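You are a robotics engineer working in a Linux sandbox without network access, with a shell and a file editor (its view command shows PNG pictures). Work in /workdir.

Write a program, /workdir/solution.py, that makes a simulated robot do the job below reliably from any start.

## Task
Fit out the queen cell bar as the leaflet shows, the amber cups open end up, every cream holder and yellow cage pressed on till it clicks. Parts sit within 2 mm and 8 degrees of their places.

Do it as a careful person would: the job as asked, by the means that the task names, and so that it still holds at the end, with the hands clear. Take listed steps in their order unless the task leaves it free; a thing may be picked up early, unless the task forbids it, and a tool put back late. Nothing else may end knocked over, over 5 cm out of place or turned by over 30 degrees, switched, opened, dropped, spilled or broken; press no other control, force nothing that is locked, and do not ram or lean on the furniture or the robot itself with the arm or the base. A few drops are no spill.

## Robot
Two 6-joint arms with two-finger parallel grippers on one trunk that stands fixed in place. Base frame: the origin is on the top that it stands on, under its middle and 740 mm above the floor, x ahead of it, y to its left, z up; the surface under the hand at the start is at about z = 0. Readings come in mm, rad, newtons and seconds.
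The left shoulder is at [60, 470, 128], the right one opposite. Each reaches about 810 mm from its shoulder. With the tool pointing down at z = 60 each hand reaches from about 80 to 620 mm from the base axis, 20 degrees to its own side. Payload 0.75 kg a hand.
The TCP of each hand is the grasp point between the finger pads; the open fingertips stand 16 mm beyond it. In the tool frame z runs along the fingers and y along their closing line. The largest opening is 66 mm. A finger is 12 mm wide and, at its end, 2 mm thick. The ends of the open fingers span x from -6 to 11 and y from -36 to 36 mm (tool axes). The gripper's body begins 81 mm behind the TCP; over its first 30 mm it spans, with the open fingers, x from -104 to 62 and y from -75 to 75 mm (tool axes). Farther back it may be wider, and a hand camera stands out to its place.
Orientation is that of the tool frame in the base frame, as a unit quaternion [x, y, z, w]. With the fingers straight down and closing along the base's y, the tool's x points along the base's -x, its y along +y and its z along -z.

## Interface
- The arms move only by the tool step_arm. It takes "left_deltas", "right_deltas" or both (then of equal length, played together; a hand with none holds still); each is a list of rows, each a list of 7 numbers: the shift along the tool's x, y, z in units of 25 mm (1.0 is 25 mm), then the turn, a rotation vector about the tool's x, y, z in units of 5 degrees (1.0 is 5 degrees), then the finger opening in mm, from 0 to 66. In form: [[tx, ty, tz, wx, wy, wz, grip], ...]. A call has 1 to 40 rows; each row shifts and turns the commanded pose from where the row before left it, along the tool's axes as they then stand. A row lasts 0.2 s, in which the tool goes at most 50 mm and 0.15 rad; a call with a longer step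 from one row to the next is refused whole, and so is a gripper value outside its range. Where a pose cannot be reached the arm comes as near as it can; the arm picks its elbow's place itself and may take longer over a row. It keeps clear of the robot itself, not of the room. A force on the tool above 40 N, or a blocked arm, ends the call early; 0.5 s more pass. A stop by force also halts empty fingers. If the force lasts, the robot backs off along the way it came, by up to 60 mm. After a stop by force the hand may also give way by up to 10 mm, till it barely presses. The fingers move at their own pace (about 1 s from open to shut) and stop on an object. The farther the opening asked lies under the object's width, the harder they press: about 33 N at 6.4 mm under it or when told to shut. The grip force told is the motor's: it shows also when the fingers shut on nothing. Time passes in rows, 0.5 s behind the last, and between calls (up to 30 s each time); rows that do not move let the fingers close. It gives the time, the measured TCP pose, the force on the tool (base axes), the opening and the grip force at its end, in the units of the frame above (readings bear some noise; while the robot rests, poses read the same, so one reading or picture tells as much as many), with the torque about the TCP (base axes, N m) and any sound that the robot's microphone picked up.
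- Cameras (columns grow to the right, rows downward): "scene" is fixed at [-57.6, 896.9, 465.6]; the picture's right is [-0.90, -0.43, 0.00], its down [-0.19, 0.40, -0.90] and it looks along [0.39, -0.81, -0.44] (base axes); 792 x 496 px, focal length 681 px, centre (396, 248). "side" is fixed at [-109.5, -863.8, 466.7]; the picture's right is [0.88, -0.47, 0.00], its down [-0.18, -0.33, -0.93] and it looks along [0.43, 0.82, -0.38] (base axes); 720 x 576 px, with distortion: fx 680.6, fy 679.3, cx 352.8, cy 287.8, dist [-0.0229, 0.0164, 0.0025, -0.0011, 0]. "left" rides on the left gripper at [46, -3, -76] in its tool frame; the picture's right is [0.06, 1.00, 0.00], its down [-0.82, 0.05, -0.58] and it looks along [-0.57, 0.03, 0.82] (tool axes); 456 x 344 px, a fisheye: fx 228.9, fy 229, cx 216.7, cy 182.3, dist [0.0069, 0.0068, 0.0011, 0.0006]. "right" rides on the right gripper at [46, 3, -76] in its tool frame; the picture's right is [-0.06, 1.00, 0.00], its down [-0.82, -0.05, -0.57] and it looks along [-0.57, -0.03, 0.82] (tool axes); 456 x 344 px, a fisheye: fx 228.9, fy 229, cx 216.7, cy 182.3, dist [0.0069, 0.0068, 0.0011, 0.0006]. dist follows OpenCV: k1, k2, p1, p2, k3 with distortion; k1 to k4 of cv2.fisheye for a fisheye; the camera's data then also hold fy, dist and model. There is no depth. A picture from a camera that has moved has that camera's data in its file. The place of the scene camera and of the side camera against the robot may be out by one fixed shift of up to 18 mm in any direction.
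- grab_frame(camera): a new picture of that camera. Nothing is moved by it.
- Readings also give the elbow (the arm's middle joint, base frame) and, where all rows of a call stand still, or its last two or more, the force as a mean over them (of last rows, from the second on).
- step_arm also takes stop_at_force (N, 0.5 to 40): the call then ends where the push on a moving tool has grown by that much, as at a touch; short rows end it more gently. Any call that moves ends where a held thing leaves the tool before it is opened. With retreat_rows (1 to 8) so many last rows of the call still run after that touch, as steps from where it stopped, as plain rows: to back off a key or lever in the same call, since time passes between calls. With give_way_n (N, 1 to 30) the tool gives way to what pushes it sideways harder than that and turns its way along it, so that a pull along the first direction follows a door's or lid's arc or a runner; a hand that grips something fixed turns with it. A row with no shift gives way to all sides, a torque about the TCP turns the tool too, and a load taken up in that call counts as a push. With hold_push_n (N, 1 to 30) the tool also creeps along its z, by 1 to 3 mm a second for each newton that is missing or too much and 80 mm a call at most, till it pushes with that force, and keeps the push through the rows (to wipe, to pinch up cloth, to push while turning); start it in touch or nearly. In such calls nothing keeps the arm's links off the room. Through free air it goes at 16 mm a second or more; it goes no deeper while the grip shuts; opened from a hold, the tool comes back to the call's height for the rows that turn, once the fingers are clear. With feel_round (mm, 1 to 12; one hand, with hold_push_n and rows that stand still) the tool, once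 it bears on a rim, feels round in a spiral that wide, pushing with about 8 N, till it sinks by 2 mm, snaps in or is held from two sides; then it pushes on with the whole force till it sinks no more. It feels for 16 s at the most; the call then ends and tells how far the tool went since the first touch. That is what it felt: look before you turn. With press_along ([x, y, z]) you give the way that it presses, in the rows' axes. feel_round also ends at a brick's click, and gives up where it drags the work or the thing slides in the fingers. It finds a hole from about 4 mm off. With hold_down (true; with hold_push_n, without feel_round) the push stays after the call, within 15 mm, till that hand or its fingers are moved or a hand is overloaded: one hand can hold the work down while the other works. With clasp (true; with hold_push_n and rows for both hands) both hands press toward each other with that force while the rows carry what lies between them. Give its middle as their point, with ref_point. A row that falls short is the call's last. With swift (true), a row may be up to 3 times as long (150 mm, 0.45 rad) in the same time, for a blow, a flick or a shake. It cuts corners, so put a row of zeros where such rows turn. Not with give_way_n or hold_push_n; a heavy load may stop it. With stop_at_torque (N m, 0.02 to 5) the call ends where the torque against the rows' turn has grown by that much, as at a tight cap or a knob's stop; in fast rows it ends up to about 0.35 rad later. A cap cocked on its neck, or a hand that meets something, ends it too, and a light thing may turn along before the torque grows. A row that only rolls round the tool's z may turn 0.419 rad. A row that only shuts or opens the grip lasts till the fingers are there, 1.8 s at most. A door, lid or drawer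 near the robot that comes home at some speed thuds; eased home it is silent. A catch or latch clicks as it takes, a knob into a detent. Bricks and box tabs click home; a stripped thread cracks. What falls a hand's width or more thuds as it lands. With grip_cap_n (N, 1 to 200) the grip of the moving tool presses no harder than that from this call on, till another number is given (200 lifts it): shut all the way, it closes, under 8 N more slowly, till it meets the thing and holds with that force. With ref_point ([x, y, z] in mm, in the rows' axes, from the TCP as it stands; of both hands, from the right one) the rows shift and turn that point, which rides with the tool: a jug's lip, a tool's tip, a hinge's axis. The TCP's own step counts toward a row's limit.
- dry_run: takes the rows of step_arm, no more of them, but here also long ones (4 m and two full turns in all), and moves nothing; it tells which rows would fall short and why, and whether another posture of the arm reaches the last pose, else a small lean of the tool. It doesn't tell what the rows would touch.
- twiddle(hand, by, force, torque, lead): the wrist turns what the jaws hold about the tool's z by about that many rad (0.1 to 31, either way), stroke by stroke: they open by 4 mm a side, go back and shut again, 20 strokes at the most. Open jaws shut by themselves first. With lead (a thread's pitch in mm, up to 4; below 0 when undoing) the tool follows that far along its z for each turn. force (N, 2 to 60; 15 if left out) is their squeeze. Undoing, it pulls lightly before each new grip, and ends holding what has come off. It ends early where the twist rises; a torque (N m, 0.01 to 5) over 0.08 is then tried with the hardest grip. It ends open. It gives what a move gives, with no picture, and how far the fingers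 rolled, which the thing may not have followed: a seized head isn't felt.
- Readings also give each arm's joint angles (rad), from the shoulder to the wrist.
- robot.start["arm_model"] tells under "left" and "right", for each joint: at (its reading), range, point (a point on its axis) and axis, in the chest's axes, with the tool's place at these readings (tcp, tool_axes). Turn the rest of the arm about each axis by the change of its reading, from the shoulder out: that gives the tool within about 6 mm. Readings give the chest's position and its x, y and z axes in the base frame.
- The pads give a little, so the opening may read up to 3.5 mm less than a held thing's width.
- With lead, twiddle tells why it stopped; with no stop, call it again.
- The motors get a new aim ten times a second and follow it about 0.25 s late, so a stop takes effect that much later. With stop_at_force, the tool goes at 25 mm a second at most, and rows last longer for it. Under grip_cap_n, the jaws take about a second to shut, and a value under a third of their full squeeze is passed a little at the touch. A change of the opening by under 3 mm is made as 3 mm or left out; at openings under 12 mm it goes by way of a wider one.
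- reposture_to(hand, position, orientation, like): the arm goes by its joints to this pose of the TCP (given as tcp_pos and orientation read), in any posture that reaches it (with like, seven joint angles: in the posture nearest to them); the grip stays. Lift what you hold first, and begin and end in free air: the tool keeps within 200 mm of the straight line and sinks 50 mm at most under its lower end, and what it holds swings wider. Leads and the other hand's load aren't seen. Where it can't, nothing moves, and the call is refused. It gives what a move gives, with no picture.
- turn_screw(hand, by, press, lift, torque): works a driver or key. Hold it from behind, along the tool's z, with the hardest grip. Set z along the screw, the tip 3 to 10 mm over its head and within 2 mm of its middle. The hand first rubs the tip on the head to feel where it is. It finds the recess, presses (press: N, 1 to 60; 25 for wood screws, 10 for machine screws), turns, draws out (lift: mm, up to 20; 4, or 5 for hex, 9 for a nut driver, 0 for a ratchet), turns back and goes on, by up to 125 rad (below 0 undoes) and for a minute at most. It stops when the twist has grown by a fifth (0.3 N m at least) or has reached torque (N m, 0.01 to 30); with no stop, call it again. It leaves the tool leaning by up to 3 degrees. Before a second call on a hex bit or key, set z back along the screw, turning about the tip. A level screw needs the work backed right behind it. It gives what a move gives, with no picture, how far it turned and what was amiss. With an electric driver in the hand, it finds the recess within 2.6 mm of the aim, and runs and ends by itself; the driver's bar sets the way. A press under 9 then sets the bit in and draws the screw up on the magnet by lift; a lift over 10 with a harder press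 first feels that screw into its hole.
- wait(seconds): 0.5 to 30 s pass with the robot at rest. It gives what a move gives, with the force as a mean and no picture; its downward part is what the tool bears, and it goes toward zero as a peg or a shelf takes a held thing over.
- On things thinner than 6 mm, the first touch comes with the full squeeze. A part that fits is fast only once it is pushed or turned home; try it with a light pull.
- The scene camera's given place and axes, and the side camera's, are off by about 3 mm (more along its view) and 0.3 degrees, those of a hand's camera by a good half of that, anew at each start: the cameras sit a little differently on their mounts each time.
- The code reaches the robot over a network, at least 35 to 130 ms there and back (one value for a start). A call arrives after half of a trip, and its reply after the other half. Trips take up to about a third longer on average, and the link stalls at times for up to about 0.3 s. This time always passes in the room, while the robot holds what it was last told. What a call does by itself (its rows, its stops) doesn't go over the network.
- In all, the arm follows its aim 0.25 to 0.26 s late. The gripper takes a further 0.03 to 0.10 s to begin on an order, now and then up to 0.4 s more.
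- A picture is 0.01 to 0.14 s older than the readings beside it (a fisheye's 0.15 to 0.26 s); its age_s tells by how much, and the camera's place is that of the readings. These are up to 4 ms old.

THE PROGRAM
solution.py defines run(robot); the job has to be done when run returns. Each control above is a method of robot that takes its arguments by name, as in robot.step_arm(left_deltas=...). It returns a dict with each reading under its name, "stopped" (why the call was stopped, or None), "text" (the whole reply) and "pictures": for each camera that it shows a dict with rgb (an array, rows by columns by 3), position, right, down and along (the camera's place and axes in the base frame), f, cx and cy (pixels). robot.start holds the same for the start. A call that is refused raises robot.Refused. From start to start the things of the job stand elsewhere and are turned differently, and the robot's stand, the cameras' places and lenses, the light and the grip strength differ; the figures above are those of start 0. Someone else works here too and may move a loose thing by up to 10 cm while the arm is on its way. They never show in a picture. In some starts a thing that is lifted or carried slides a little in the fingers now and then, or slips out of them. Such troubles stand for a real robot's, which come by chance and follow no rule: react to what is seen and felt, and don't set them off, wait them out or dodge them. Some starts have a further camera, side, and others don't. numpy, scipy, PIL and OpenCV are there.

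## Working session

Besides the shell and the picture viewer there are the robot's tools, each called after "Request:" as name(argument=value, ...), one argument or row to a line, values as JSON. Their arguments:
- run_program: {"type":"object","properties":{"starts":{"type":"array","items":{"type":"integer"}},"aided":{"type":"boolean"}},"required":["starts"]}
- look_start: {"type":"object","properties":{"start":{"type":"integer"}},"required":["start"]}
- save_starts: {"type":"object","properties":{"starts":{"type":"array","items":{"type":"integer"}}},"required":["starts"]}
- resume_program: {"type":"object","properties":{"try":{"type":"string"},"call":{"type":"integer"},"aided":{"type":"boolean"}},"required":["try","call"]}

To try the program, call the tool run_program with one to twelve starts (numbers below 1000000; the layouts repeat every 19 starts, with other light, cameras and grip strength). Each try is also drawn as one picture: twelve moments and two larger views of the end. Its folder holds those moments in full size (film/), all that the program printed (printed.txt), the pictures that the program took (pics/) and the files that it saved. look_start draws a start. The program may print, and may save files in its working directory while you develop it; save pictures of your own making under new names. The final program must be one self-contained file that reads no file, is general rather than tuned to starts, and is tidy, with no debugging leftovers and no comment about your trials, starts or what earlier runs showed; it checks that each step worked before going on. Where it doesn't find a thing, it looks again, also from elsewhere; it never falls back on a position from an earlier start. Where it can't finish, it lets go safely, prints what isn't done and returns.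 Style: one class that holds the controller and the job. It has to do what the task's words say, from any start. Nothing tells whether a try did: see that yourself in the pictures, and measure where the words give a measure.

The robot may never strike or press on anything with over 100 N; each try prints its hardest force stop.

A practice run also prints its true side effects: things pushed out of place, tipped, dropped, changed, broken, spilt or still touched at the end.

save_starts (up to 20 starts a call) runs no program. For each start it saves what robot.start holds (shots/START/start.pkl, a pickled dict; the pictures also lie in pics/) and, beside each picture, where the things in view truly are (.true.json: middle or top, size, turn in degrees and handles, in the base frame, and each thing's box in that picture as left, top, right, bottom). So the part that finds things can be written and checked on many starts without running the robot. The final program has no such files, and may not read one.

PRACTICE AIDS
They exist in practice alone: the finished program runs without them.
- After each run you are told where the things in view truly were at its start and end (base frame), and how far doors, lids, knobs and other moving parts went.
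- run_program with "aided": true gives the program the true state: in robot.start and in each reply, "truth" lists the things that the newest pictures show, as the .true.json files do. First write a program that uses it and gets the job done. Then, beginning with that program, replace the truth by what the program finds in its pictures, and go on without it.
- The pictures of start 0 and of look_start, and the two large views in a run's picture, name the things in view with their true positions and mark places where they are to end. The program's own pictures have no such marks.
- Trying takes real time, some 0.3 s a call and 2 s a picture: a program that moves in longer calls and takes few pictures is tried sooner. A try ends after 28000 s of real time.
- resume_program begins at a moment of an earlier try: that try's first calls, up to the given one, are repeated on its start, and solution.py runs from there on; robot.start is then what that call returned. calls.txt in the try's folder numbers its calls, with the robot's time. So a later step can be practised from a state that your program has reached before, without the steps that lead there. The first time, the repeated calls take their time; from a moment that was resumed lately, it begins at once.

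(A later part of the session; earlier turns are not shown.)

```bash
cd /workdir && ls && wc -l src/* && cat src/10_head.py src/20_arm.py
```

```text
D1.pkl
D2.pkl
D3.pkl
S.pkl
built.py
cal0.pkl
cal1.py
cal2.py
cal3.py
cal4.py
dev.py
devlib.py
ds.py
dv.py
e1.py
e2.py
e3.py
e5.py
e6.py
e7.py
e8.py
ed.py
exp1.py
fg.py
fg2.py
fits_cage.pkl
fits_cup.pkl
fits_holder.pkl
fr.py
fr2.py
jig0.py
jig1.py
jig2.py
kin.py
lib0.py
lib1.py
mk.py
mont.py
o.sh
out.txt
p1.py
p2.py
pics
probe1.py
pv.py
rep.sh
runs
shots
slim.py
solution.py
src
src_bak1
src_bak2
src_bak3
src_bak4
st1.py
start0
sv.py
t1.py
t10.py
t11.py
t12.py
t13.py
t14.py
t15.py
t16.py
t17.py
t18.py
t19.py
t2.py
t20.py
t21.py
t22.py
t23.py
t24.py
t25.py
t26.py
t27.py
t28.py
t29.py
t3.py
t30.py
t31.py
t32.py
t4.py
t5.py
t6.py
t7.py
t8.py
t9.py
top.py
truth.pkl
v
wr.py
x0.py
x1.py
x2.py
  365 src/10_head.py
  214 src/20_arm.py
  239 src/30_view.py
  144 src/40_plan.py
  130 src/50_parts.py
  114 src/60_survey.py
  138 src/70_choose.py
  231 src/80_handle.py
  140 src/90_job.py
 1715 total
"""Fits out the queen cell bar: holders on the studs, cups in the holders, cages over the cups."""
import contextlib
import functools
import itertools
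from types import SimpleNamespace as Record

import cv2
import numpy as np
from scipy import ndimage
from scipy.spatial.transform import Rotation

HANDS = ("left", "right")
MOVING_JOINTS = [0, 1, 3, 4, 5, 6]
EX, EY, UP = np.eye(3)
TOOL_DOWN = np.diag([-1.0, 1.0, -1.0])

# The arm: masses in kg, give of the joints in rad per N m, their slack in rad (bare, per N m).
LINK_MASSES = (0.8, 0.7, 0.8)
JOINT_GIVE = np.array([0.0, 3.4, 2.8, 0.0, 0.0, 0.0]) * 1e-3
JOINT_SLACK = np.array([4.8, 2.5, 6.8, 2.2, 1.5, 4.0]) * 1e-3
SLACK_PER_LOAD = np.array([0.0, 1.35, 0.0, 0.0, 0.0, 0.0]) * 1e-3
LINK_FLEX = np.array([0.0, 0.0, 1.5, 3.0, 2.5, 0.0]) * 1e-3
# A joint that is farther than this from where its command should put it has been held back.
MOST_BIAS = 0.03
# How far a joint's command has to lead its reading, in rad, for each N m that it is to press with.
JOINT_YIELD = np.array([23.3, 3.8, 4.4, 100.0, 27.0, 96.0]) * 1e-3
# Spread of the calibration's unknowns: joint offsets, flex of the links, camera shift, camera turn.
CALIBRATION_SPREAD = np.r_[0.02, 0.02, 0.02, 0.05, 0.05, 0.07, 0.0007, 0.0012, 0.003, 0.003,
                           [2.0] * 3, [0.004] * 3]

# One finger's outline as its camera sees it (tool frame, y from the pad's face, mm):
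# outer knuckle, near corner of the tip, far corner of the tip, far edge of the pad.
FINGER_OUTLINE = np.array([[17.6, 19.3, -30.5], [7.6, 0.0, 18.0], [-2.0, 0.0, 18.0], [-20.6, 4.5, -43.3]])

# The hand's hull (tool frame, mm). A finger's sections: z, least x, greatest x, thickness, margin.
FINGER_SECTIONS = ((17, -5, 11, 3, 0), (7, -7, 12, 7, 1), (-5, -11, 14, 11, 2), (-18, -15, 16, 16, 3),
                   (-32, -19, 18, 21, 4), (-48, -23, 23, 27, 6), (-64, -25, 25, 32, 8))
BODY_HULL = np.array([[x, y, z, 10] for x in np.linspace(-104, 62, 9) for y in np.linspace(-75, 75, 8)
                      for z in (-81, -111, -150) if z == -81 or x in (-104, 62) or abs(y) == 75])
FINGERTIP, TIP_HALF_WIDTH = np.array([2.5, 0.0, 17.0]), 8.0
PITCHES = (-55, -45, -30, -15, 0, 15, 25, 35)
PITCH_LIMITS = (-70.0, 50.0)
# The tilts at which a part can be set down on the table, and the cost of the moves that are then still to come.
RESTS = ((0, 12), (90, 28), (-90, 28), (180, 45))
APPROACH = 30.0
MOST_ROUNDS = 100
# Ways round an obstacle, smallest first: the arm is raised, drawn in or stretched out, and swung aside.
DETOURS = sorted((np.array([swing, -lift - 0.6 * fold, fold, 0, 0, 0])
                  for lift in (0, 0.06, 0.13, 0.22, 0.35, 0.5, 0.8) for fold in (0, -0.3, 0.4, -0.6, 0.8, 1.3)
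                  for swing in (0, -0.15, 0.15, -0.4, 0.4)), key=lambda detour: np.abs(detour) @ [3, 2, 1, 0, 0, 0])

# The jig in its own frame (y along the bar), as boxes: y of the middle, half x, half y, foot, top.
JIG_FOOT = 0.9
SOCKET_YS = (-75.0, -25.0, 25.0, 75.0)
JIG_BOXES = np.array([[0, 34.3, 144.1, 0, 19.3], [0, 13.1, 129.7, 19.3, 31.6]]
                     + [[y, 12.3, 12.35, 31.6, 32.8] for y in SOCKET_YS]
                     + [[y, 27.8, 7.8, 32.5, 34.5] for y in (-116, 116)]) + [0, 0, 0, JIG_FOOT, JIG_FOOT]
PLATE_TOP = JIG_BOXES[2, 4]

# Where the left hand looks over the table from (x, y, pitch); the right one mirrors it.
OVERVIEW_STOPS = ((260, 420, 5), (380, 450, -8), (380, 200, -8), (270, 120, 5), (150, 210, 3))
OVERVIEW_SHIFTS = (0, 0, -50, 40, -90)
HEADINGS = np.arange(-180.0, 180.0, 20.0)
PLAN_CELL = 3.0
PLAN_GRID = np.moveaxis(np.mgrid[-60:730:PLAN_CELL, -750:660:PLAN_CELL], 0, -1)
# The boards' looks and half sizes; the leaflet's half width and lean.
BOARDS = {"green": (60.0, 110.0, 2.5), "brown": (25.0, 100.0, 11.0)}
LEAFLET_HALF, LEAFLET_LEAN = 210.0, 34.0

# Light wood: lightness, redness and blueness as logarithms, and how far cameras and light may take them.
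WOOD_TONES, WOOD_TONE_SPREAD = np.array([5.1, 0.21, -0.32]), np.array([0.7, 0.16, 0.22])

# The parts, in mm about their middles, in the order in which they are fitted.
# seat: the height of a fitted part's middle over the socket plate. entry: how much higher it first meets anything.
# width: what the fingers read when they hold it. squeeze: their force. push: the hardest push (N) to bring it home.
# pitch: the best pitch of the tool to fit it, and the cost of each degree off. slant: how aslant it may be set down.
# holds: where along its axis the fingertips go when it stands, and when it lies.
# pixel, scale: the grain at which it is matched. least: the score of a match that is to be believed.
# vague: by how many degrees its lean in one picture may be wrong. slots: how many ring its side.
# profile: radius and height of each corner from the foot's middle to the top's, and the shade of the face after it.
SHAPES = {
    "holder": Record(
        radius=11.0, half=8.0, seat=8.0, entry=8.0, width=21.0, squeeze=200, push=27, clicks=True,
        pitch=(0, 1.5), slant=20, holds=((-4, -2, 0), (0.5,)), pixel=0.5, scale=2.0, least=60, vague=9, slots=0,
        profile=np.array([[0, -0.5, -0.7], [7, -0.5, -0.8], [7, -8, 0], [11, -8, -0.45], [11, 3, -0.36],
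                          [9.5, 3, -0.2], [9.5, 6.7, -0.08], [8.05, 8, 0], [7.05, 8, 0], [6.1, 6.6, -0.5],
                          [6.1, 3.5, -0.29], [0, 3.5, 0]])),
    "cup": Record(
        radius=6.0, half=6.5, seat=17.8, entry=5.0, width=11.0, squeeze=12, push=15, clicks=False,
        pitch=(15, 0.4), slant=15, holds=((0.5, 2), (-2.5,)), pixel=0.4, scale=2.0, least=70, vague=9, slots=0,
        profile=np.array([[0, -6.5, 0], [4.9, -6.5, -0.1], [5.5, 6.5, 0], [4, 6.5, -0.93], [3.6, -5, -1.3],
                          [0, -5, 0]])),
    "cage": Record(
        radius=11.5, half=34.0, seat=45.3, entry=13.0, width=21.0, squeeze=200, push=27, clicks=True,
        pitch=(0, 1.5), slant=0, holds=((12, 18), (8, 0, 18, -8, -18, 26, -26)), pixel=0.8, scale=4.0, least=700,
        vague=1, slots=8,
        profile=np.array([[0, 32, -0.7], [9.4, 32, -0.65], [9.4, -34, 0], [11, -34, 0], [11, -24.2, -0.15],
                          [10.8, 26.6, 0], [10.8, 34, 0], [0, 34, 0]])),
}
KINDS = list(SHAPES)
# How a rendering's layers (outline, shade, normals, rim of the outline) usually show in the likeness and in
# the lightness: their strengths, the spread of these, and the picture's noise.
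LAYER_MODELS = ((np.array([0.85, 0, 0, 0, 0, 0]), np.array([0.06, 0.1, 0.01, 0.01, 0.01, 0.3]), 0.25),
                (np.array([0, 1.0, 0, 0, 0.22, 0]), np.array([0.4, 0.06, 0.1, 0.1, 0.1, 0.1]), 0.2))
SLOTTED_FACE = 4


def unit(v):
    v = np.asarray(v, float)
    return v / np.maximum(np.linalg.norm(v, axis=-1, keepdims=True), 1e-12)


def turn(vector):
    """The rotation matrix of a rotation vector."""
    return cv2.Rodrigues(np.asarray(vector, float))[0]


def turn_of(matrix):
    return Rotation.from_matrix(matrix).as_rotvec()


def about(axis, degrees):
    return turn(np.radians(degrees) * np.asarray(axis, float))


def tool_axes(heading, pitch):
    """The tool pointing down, its camera away from the heading; a pitch below 0 points it toward the heading."""
    return about(UP, heading) @ TOOL_DOWN @ about(EY, pitch)


def bearing(vector):
    return np.degrees(np.arctan2(vector[1], vector[0]))


def wrap(degrees):
    return (degrees + 180) % 360 - 180


def angle_between(a, b):
    return np.degrees(np.arccos(np.clip(np.dot(unit(a), unit(b)), -1, 1)))


def nearest_rotation(matrix):
    u, _, vt = np.linalg.svd(np.asarray(matrix, float))
    return u @ vt


def frame_of(axis):
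    """Some right-handed axes whose third is this direction."""
    x, y, z = axis / np.linalg.norm(axis)
    sign = 1.0 if z >= 0 else -1.0
    k = -1 / (sign + z)
    return np.array([[1 + sign * x * x * k, x * y * k, x], [sign * x * y * k, sign + y * y * k, y], [-sign * x, -y, z]])


def rim_points(axis, radius, half):
    """Points round both ends and the middle of a cylinder."""
    angles = np.linspace(0, 2 * np.pi, 8, endpoint=False)
    return np.array([[radius * np.cos(a), radius * np.sin(a), h] for a in angles for h in (-half, 0, half)]) @ frame_of(axis).T


def outline_of(part):
    shape = SHAPES[part.kind]
    return part.centre + rim_points(part.axis, shape.radius, shape.half)


def likely_part(kind, centre, axis, promise, doubt=5.0, known=False):
    """A loose part: how well worth a look it is, how far (mm) it may be off, and whether it has been measured."""
    return Record(kind=kind, centre=centre, axis=axis, promise=promise, doubt=doubt, known=known)


def apart(a, b):
    """The level distance between two points."""
    return np.linalg.norm((a - b)[:2])


def reach_down(kind, axis):
    """How far below its middle a part's lowest point lies."""
    return SHAPES[kind].half * abs(axis[2]) + SHAPES[kind].radius * np.hypot(*axis[:2])


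def lean_of(held):
    """The pitch of the tool at which the part that it holds is upright."""
    return np.degrees(np.arctan2(held.axis[0], -held.axis[2]))


def loose_ways(axis, across, height, tilt):
    """The ways in which a part that is not held may be off."""
    return np.r_[np.c_[np.diag([across, across, height]), np.zeros((3, 3))],
                 np.c_[np.zeros((2, 3)), frame_of(axis)[:, :2].T * tilt]]


def jacobian(function, x, steps):
    """The function's value at x and its derivatives by forward differences."""
    value = function(x)
    columns = [(function(x + step * e) - value) / step for step, e in zip(steps, np.eye(len(x)))]
    return value, np.array(columns).T


def sample(image, pixels, interpolation=cv2.INTER_LINEAR):
    pixels = np.asarray(pixels, np.float32)
    return cv2.remap(image, pixels[..., 0], pixels[..., 1], interpolation)


def to_pixels(lens, points):
    """Projects points of the camera's frame through a fisheye."""
    radius = np.maximum(np.hypot(points[..., 0], points[..., 1]), 1e-9)
    theta = np.arctan2(radius, points[..., 2])
    bent = theta * np.polyval([*lens.dist[::-1], 1.0], theta ** 2)
    return points[..., :2] * (bent / radius)[..., None] * lens.focal + lens.centre


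def to_rays(lens, pixels):
    flat = (np.asarray(pixels, float) - lens.centre) / lens.focal
    bent = np.maximum(np.linalg.norm(flat, axis=-1), 1e-9)
    theta = bent
    for _ in range(8):
        theta = bent / np.polyval([*lens.dist[::-1], 1.0], theta ** 2)
    return np.concatenate([flat * (np.sin(theta) / bent)[..., None], np.cos(theta)[..., None]], -1)


def rays_hit_box(points, eye, low, high):
    """Tells for each point whether the box lies between it and the eye."""
    way = eye - points + 1e-9
    first, second = (low - points) / way, (high - points) / way
    enter, leave = np.minimum(first, second).max(1), np.maximum(first, second).min(1)
    return (enter < leave) & (leave > 0) & (enter < 1)


def ramp(values, low, high):
    return np.clip((values - low) / (high - low), 0, 1)


def likeness(kind, tones):
    """From 0 to 1, how much each pixel's tones are those of a thing of this kind."""
    light, red, blue = np.moveaxis(tones, -1, 0)
    green = -red - 0.6 * blue
    if kind == "cage":
        return ramp(blue, -0.25, -0.8) * ramp(green, -0.05, 0.25)
    if kind == "cup":
        return np.maximum(ramp(red, 0.1, 0.3) * ramp(blue, -0.12, -0.42), ramp(red - 0.2 * np.minimum(light + 1.7, 0), 0.38, 0.5))
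    if kind == "far cup":
        return np.maximum(likeness("cup", tones), 0.7 * ramp(red, 0.07, 0.2) * ramp(light, -0.8, -0.55))
    if kind == "holder":
        green = blur(green, 1.0)
        return ramp(green, 0.008, 0.028) * ramp(green, 0.16, 0.1) * ramp(red, 0.08, 0.02) * ramp(light, -2.3, -1.8)
    if kind == "far holder":
        return opened(likeness("holder", tones) * ramp(light, -1.3, -0.9), 5)
    if kind == "green":
        return ramp(red, -0.2, -0.35) * ramp(green, 0.15, 0.3)
    if kind == "brown":
        return ramp(red, 0.1, 0.25) * ramp(blue, -0.6, -0.35)
    if kind == "table":
        return ramp(np.abs(red), 0.12, 0.06) * ramp(np.abs(blue), 0.16, 0.1) * ramp(light, -0.7, -0.5)
    if kind == "jig":
        return ramp(light, -0.35, -0.75) * ramp(red, -0.05, 0.05) - 0.4
    return ramp(blue, 0.07, 0.16) * ramp(light, -0.8, -0.5)


def render(shape, centre, axis, eye, rays, softness):
    """The layers of a part's look along rays from an eye."""
    frame = frame_of(axis)
    origin, ways = (eye - centre) @ frame, rays.reshape(-1, 3) @ frame
    flat, toward = (ways[:, :2] ** 2).sum(1), ways[:, :2] @ origin[:2]
    near = np.flatnonzero(toward ** 2 >= flat * (origin[:2] @ origin[:2] - shape.radius ** 2))
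    ways, flat, toward = ways[near], flat[near], toward[near]
    corners, edges = shape.profile[:-1, :2], np.diff(shape.profile[:, :2], axis=0)
    outward, upward = unit(edges[:, ::-1] * [1, -1]).T[..., None]
    gap = outward * corners[:, :1] + upward * (corners[:, 1:] - origin[2])
    a = outward ** 2 * flat - (upward * ways[:, 2]) ** 2 + 1e-15
    b = outward ** 2 * toward + upward * ways[:, 2] * gap
    c = outward ** 2 * (origin[:2] @ origin[:2]) - gap ** 2
    depths = (-b - np.sign(outward) * np.sqrt(np.maximum(b * b - a * c, 0))) / a
    radii = np.sqrt(np.maximum(origin[:2] @ origin[:2] + depths * (2 * toward + depths * flat), 1e-9))
    across, up = radii - corners[:, :1], origin[2] + depths * ways[:, 2] - corners[:, 1:]
    along = (across * edges[:, :1] + up * edges[:, 1:]) / (edges ** 2).sum(1, keepdims=True)
    depths[(np.abs(across * outward + up * upward) > 1e-3) | (np.abs(along - 0.5) > 0.5)] = np.inf
    hit = np.flatnonzero(depths.min(0) < np.inf)
    face = depths[:, hit].argmin(0)
    points = origin + depths[face, hit, None] * ways[hit]
    normals = np.c_[points[:, :2] / radii[face, hit, None] * outward[face], upward[face]] @ frame.T
    layers = np.zeros((rays[..., 0].size, 5), np.float32)
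    ripple = np.cos(2 * np.pi * shape.slots * along[face, hit]) * (face == SLOTTED_FACE) * bool(shape.slots)
    layers[near[hit]] = np.c_[np.ones(len(hit)), shape.profile[face, 2] * (1 - ripple), normals]
    layers = blur(layers.reshape(*rays.shape[:2], 5), softness)
< truncated lines 394-403 >
...2.morphologyEx(blur(image, 0.7), cv2.MORPH_OPEN, cv2.getStructuringElement(cv2.MORPH_ELLIPSE, (width, width)))


def match_plan(plan, pattern, reach, yaws):
    """For each cell of a plan, the best score of a pattern of weights(x, y), and the turn that gives it."""
    count = int(reach / PLAN_CELL)
    grid = np.moveaxis(np.mgrid[-count:count + 1, -count:count + 1], 0, -1) * PLAN_CELL
    patterns = [pattern(*np.moveaxis(grid @ about(UP, yaw)[:2, :2], -1, 0)).astype(np.float32) for yaw in yaws]
    scores = np.array([cv2.filter2D(plan, -1, weights, borderType=cv2.BORDER_CONSTANT) for weights in patterns])
    return scores.max(0), np.asarray(yaws)[scores.argmax(0)]


def best_match(plan, pattern, reach, yaws):
    """The score, place and turn of a pattern's best match in a plan."""
    scores, turns = match_plan(plan, pattern, reach, yaws)
    cell = np.unravel_index(scores.argmax(), scores.shape)
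    return scores[cell], np.r_[PLAN_GRID[cell], 0], turns[cell]


def slab_pattern(half_x, half_y, rim, x, y):
    """A rectangle against its surroundings."""
    outside = np.maximum(np.abs(x) - half_x, np.abs(y) - half_y)
    inner = ramp(outside, PLAN_CELL / 2, -PLAN_CELL / 2)
    outer = (1 - inner) * (outside < rim)
    return inner / inner.sum() - 1.5 * outer / outer.sum()


def leaflet_pattern(x, y):
    """The strip over the leaflet's foot against the table before and beside it."""
    strip = (x > 0) & (x < 24) & (np.abs(y) < LEAFLET_HALF)
    around = (np.abs(x) < 24) & (np.abs(y) < LEAFLET_HALF + 30) & ~strip
    return strip / strip.sum() - around / around.sum()


def jig_pattern(x, y):
    """The jig's dark base and plates against its light bar and the table."""
    x, y = np.abs(x), np.abs(y)
    base = (x < 35) & (y < 145)
    light = (x < 13) & (y < 130) & (np.abs(np.abs(y - 50) - 25) > 12)
    return (base - 2.5 * light - 0.8 * ((x < 52) & (y < 175) & ((x > 39) | (y > 150)))) / base.sum()


def box(middle, axes, half):
    return np.r_[middle, np.ravel(axes), half]


def distances(points, boxes):
    """From each point to the nearest of the boxes."""
    local = np.matmul(points - boxes[:, None, :3], boxes[:, 3:12].reshape(-1, 3, 3))
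    beyond = np.abs(local) - boxes[:, None, 12:]
    return (np.linalg.norm(np.maximum(beyond, 0), axis=-1) + np.minimum(beyond.max(-1), 0)).min(0)


def hidden(points, eye, boxes):
    """Tells for each point whether one of the boxes hides it from the eye."""
    frames = [(each[:3], each[3:12].reshape(3, 3), each[12:]) for each in boxes]
    return np.any([rays_hit_box((points - middle) @ axes, (eye - middle) @ axes, -half, half)
                   for middle, axes, half in frames], 0)


@functools.lru_cache(None)
def hand_hull(opening):
    """Spheres (x, y, z, radius) that cover the fingers and the gripper's body."""
    fingers = [[x, side * (opening / 2 + y), z, margin] for z, low, high, thickness, margin in FINGER_SECTIONS
               for x in np.linspace(low, high, 3) for y in (0, thickness) for side in (-1, 1)]
    return np.r_[fingers, BODY_HULL]


class Setback(Exception):
    """A step did not work; the job looks again and goes on."""


class QueenCellBar:
    """The controller of both arms and the job."""

    def __init__(self, robot):
        self.robot = robot
        self.reply = robot.start
        self.arms = {hand: self.build_arm(hand) for hand in HANDS}
        self.jig = None
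        self.jig_sightings = []
        self.fixtures = {}
        self.table = np.ones(PLAN_GRID.shape[:2], np.float32)
        self.parts = []
        self.misses = []
        self.clicks = 0
        self.calibrated = False
        self.sockets = [Record(y=y, stack=[]) for y in SOCKET_YS]

    # ------------------------------------------------------------------ kinematics

    def build_arm(self, hand):
        """Takes an arm's dimensions from the robot's own model."""
        start = self.robot.start
        model = start["arm_model"][hand]
        chest = np.array(start["chest axes"], float).T
        points = np.array(model["point"], float)[MOVING_JOINTS] @ chest.T + start["chest position"]
        tcp = chest @ model["tcp"] + start["chest position"]
        shoulder, elbow, wrist = points[1], points[2], points[4]
        upper = np.linalg.norm(elbow - shoulder)
        side = chest @ model["axis"][1]
        lean = np.arctan2((elbow - shoulder) @ np.cross(side, UP), (elbow - shoulder)[2])
        arm = Record(hand=hand, shoulder=shoulder, upper=upper, fore=np.linalg.norm(wrist - elbow),
                     tool=np.linalg.norm(tcp - wrist), crank=lean - model["at"][1],
                     sense=np.sign(model["axis"][0][2]), limits=np.array(model["range"])[MOVING_JOINTS],
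                     calibration=np.zeros(len(CALIBRATION_SPREAD)), finger_fit=None,
                     bias=np.zeros(6), play=np.zeros(6), grip=66.0, held=None, lens=None, table_tones=[],
                     snags=[], parked=False)
        arm.q = self.read_joints(arm)
        arm.home = self.posture(arm, shoulder * [1, 0.9, 0] + [200, 0, 300], TOOL_DOWN)
        arm.command = arm.q + self.sag(arm, arm.q)
        return arm

    @staticmethod
    def chain(arm, q):
        """The tool's place and axes at these joint angles, with a point and the axis of each joint."""
        base = turn(UP * arm.sense * q[0])
        side = base[:, 1]
        elbow = arm.shoulder + arm.upper * (base @ [np.sin(q[1] + arm.crank), 0, np.cos(q[1] + arm.crank)])
        fore = base @ turn(EY * (q[1] + q[2])) @ turn(UP * arm.sense * q[3])
        wrist = elbow + arm.fore * fore[:, 2]
        axes = fore @ turn(EY * q[4]) @ turn(UP * arm.sense * q[5])
        return (wrist + arm.tool * axes[:, 2], axes,
                np.array([arm.shoulder, arm.shoulder, elbow, wrist, wrist, wrist]),
                np.array([UP * arm.sense, side, side, fore[:, 2] * arm.sense, fore[:, 1], axes[:, 2] * arm.sense]))

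    @staticmethod
    def posture(arm, place, axes):
        """The joint angles that reach a pose, the wrist always bent the same way; None if it is too far."""
        reach = place - arm.tool * axes[:, 2] - arm.shoulder
        span, a, b = np.linalg.norm(reach), arm.upper, arm.fore
        if not abs(a - b) + 1 < span < a + b - 1e-3:
            return None
        heading, slope = np.arctan2(reach[1], reach[0]), np.arctan2(np.hypot(*reach[:2]), reach[2])
        shoulder = slope - np.arccos((a * a + span * span - b * b) / (2 * a * span)) - arm.crank
        fore = slope + np.arccos((b * b + span * span - a * a) / (2 * b * span))
        w = (turn(UP * heading) @ turn(EY * fore)).T @ axes
        return np.array([arm.sense * heading, shoulder, fore - shoulder, arm.sense * np.arctan2(w[1, 2], w[0, 2]),
                         np.arccos(np.clip(w[2, 2], -1, 1)), arm.sense * np.arctan2(w[2, 1], -w[2, 0])])

    def loads(self, arm, q):
        """The torque that the arm's own weight puts on each joint, in N m."""
        place, axes, points, joint_axes = self.chain(arm, q)
        centres = (0.4 * points[1] + 0.6 * points[2], (points[2] + points[4]) / 2, place - 110 * axes[:, 2])
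        torques = np.zeros(6)
        for mass, centre, carriers in zip(LINK_MASSES, centres, (2, 3, 6)):
            lever = (centre - points[:carriers]) * 9.81e-3 * mass
            torques[:carriers] += lever[:, 0] * joint_axes[:carriers, 1] - lever[:, 1] * joint_axes[:carriers, 0]
        return torques

    def sag(self, arm, q):
        return -JOINT_GIVE * self.loads(arm, q)

    def slack(self, arm, q):
        return JOINT_SLACK + SLACK_PER_LOAD * np.abs(self.loads(arm, q))

    def joint_errors(self, arm, q, calibration=None):
        """How far the links truly stand from the motors' readings."""
        calibration = arm.calibration if calibration is None else calibration
        return calibration[:6] + (LINK_FLEX + np.r_[0, calibration[6:10], 0]) * self.loads(arm, q)

    def pose(self, arm, q=None, calibration=None):
        """The tool's true place and axes at these readings (by default the present ones)."""
        q = arm.q if q is None else q
        return self.chain(arm, q + self.joint_errors(arm, q, calibration))[:2]

    def solve(self, arm, place, axes):
        """The readings at which the tool truly has this pose, or None."""
        q = self.posture(arm, place, axes)
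        return None if q is None else q - self.joint_errors(arm, q)

    def read_joints(self, arm):
        """The joint readings, refined by the finer reading of the tool's pose."""
        rough = np.array(self.reply[f"{arm.hand}_joint angles"], float)[MOVING_JOINTS]
        axes = Rotation.from_quat(self.reply[f"{arm.hand}_orientation"]).as_matrix()
        return self.refine_joints(arm, rough, np.array(self.reply[f"{arm.hand}_tcp_pos"], float), axes, 0.002)

    def refine_joints(self, arm, rough, place, axes, axes_spread):
        now, now_axes, points, joint_axes = self.chain(arm, rough)
        rows = np.r_[np.cross(joint_axes, now - points).T / 0.1, joint_axes.T / axes_spread, np.eye(6) / 0.002]
        gaps = np.r_[(place - now) / 0.1, turn_of(axes @ now_axes.T) / axes_spread, np.zeros(6)]
        return rough + np.linalg.lstsq(rows, gaps, rcond=None)[0]

    # ------------------------------------------------------------------ motion

    def take(self, reply):
        """Notes a reply's readings, and where each joint stands within its slack."""
        self.reply = reply
        heard = [line for line in reply["text"].splitlines() if line.startswith("heard")]
        self.clicks += any("snap" in line or "click" in line for line in heard)
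        for arm in self.arms.values():
            arm.q = self.read_joints(arm)
            lag, slack = arm.command - arm.q - self.sag(arm, arm.q), self.slack(arm, arm.q)
            arm.play = np.clip(lag - arm.bias, -slack, slack)
            arm.bias = np.clip(lag - arm.play, -MOST_BIAS, MOST_BIAS)
        return reply

    @staticmethod
    def snag(arm, q, reason):
        """A setback in a posture, which is shunned from now on."""
        arm.snags.append(q)
        return Setback(reason)

    def opening(self, arm):
        return self.reply[f"{arm.hand}_opening"]

    def between(self, arm, start, end, step=30.0):
        """Joint angles evenly spaced from start to end, each a short row from the one before."""
        swing = np.abs(end - start)
        length = np.linalg.norm(self.chain(arm, end)[0] - self.chain(arm, start)[0])
        count = int(max(length / step, swing.sum() / 0.14, swing[:3].max() / 0.06)) + 1
        return list(np.linspace(start, end, count + 1)[1:])

    def send(self, arm, commands, rest=0, **options):
        """Plays a list of joint commands as rows of step_arm, then some rows that stand still."""
        knots = [arm.command, *commands]
        commands = [q for a, b in zip(knots, knots[1:]) for q in self.between(arm, a, b)] + [knots[-1]] * rest
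        for first in range(0, len(commands), 40):
            batch = commands[first:first + 40]
            poses = [self.chain(arm, q)[:2] for q in [arm.command] + batch]
            rows = [[*(axes.T @ (end - start) / 25), *(np.degrees(turn_of(axes.T @ end_axes)) / 5), arm.grip]
                    for (start, axes), (end, end_axes) in zip(poses, poses[1:])]
            reply = self.robot.step_arm(**{f"{arm.hand}_deltas": np.array(rows).tolist()}, **options)
            arm.command = batch[-1]
            self.take(reply)
            if reply["stopped"]:
                arm.command, arm.bias = arm.q, np.zeros(6)
                raise self.snag(arm, arm.q, reply["stopped"])
        return self.reply

    def aim_for(self, arm, q, motion):
        """The command that brings the joints to q, each coming from the side that its motion tells."""
        play = np.where(np.abs(motion) > 4e-4, np.sign(motion) * self.slack(arm, q), arm.play)
        return q + self.sag(arm, q) + arm.bias + play

    def glide(self, arm, place, axes=None, step=8.0):
        """Moves the tool along a straight line to a pose."""
        here, here_axes = self.pose(arm)
        swing = np.zeros(3) if axes is None else turn_of(axes @ here_axes.T)
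        count = int(max(np.linalg.norm(place - here) / step, np.linalg.norm(swing) / 0.08)) + 1
        path = [arm.q]
        for share in np.arange(1, count + 1) / count:
            q = self.solve(arm, here + share * (place - here), turn(share * swing) @ here_axes)
            if q is None or np.abs(q - path[-1]).max() > 0.6:
                raise Setback("a place is out of reach")
            path.append(q)
        return self.send(arm, [self.aim_for(arm, q, q - arm.q) for q in path[1:]])

    def reposture(self, arm, q):
        """Goes by the joints to these readings; this also makes the commanded pose known again."""
        command = q + self.sag(arm, q)
        place, axes = self.chain(arm, command)[:2]
        reply = self.robot.reposture_to(hand=arm.hand, position=place.tolist(),
                                        orientation=Rotation.from_matrix(axes).as_quat().tolist(),
                                        like=np.insert(command, 2, 0.0).tolist())
        arm.command, arm.bias = command, np.zeros(6)
        return self.take(reply)

    def settle(self, arm, place, axes, tip, tolerance=0.4, height_tolerance=1.0, tries=10):
        """Nudges the joints till a point of the tool lies where that pose would put it."""
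        goal = place + axes @ tip
        weights = np.r_[1, 1, tolerance / height_tolerance, [25.0] * 3]
        for attempt in range(tries + 1):
            here, here_axes, points, joint_axes = self.chain(arm, arm.q + self.joint_errors(arm, arm.q))
            point = here + here_axes @ tip
            error = np.r_[goal - point, turn_of(axes @ here_axes.T)]
            if attempt == tries or (np.linalg.norm(error[:2]) < tolerance and abs(error[2]) < height_tolerance
                                    and np.linalg.norm(error[3:]) < 0.025):
                return error[:3]
            rates = np.r_[np.cross(joint_axes, point - points).T, joint_axes.T] * weights[:, None]
            choices = []
            for used in itertools.product((0, 1), repeat=3):
                free = np.array(used + (1, 1, 1), bool)
                motion = np.zeros(6)
                motion[free] = np.linalg.solve(rates[:, free].T @ rates[:, free] + 30 * np.eye(free.sum()),
                                               rates[:, free].T @ (error * weights))
                reversals = (motion[:3] * arm.play[:3] < 0).sum()
                cost = ((rates @ motion - error * weights) ** 2).sum() + (0.3 * sum(used) + reversals) * tolerance ** 2
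                choices.append((cost, motion))
            motion = min(choices, key=lambda choice: choice[0])[1]
            self.send(arm, [self.aim_for(arm, arm.q + motion, motion)])

    def set_grip(self, arm, opening, **options):
        arm.grip = min(float(opening), 66.0)
        return self.send(arm, [], rest=2, **options)
```

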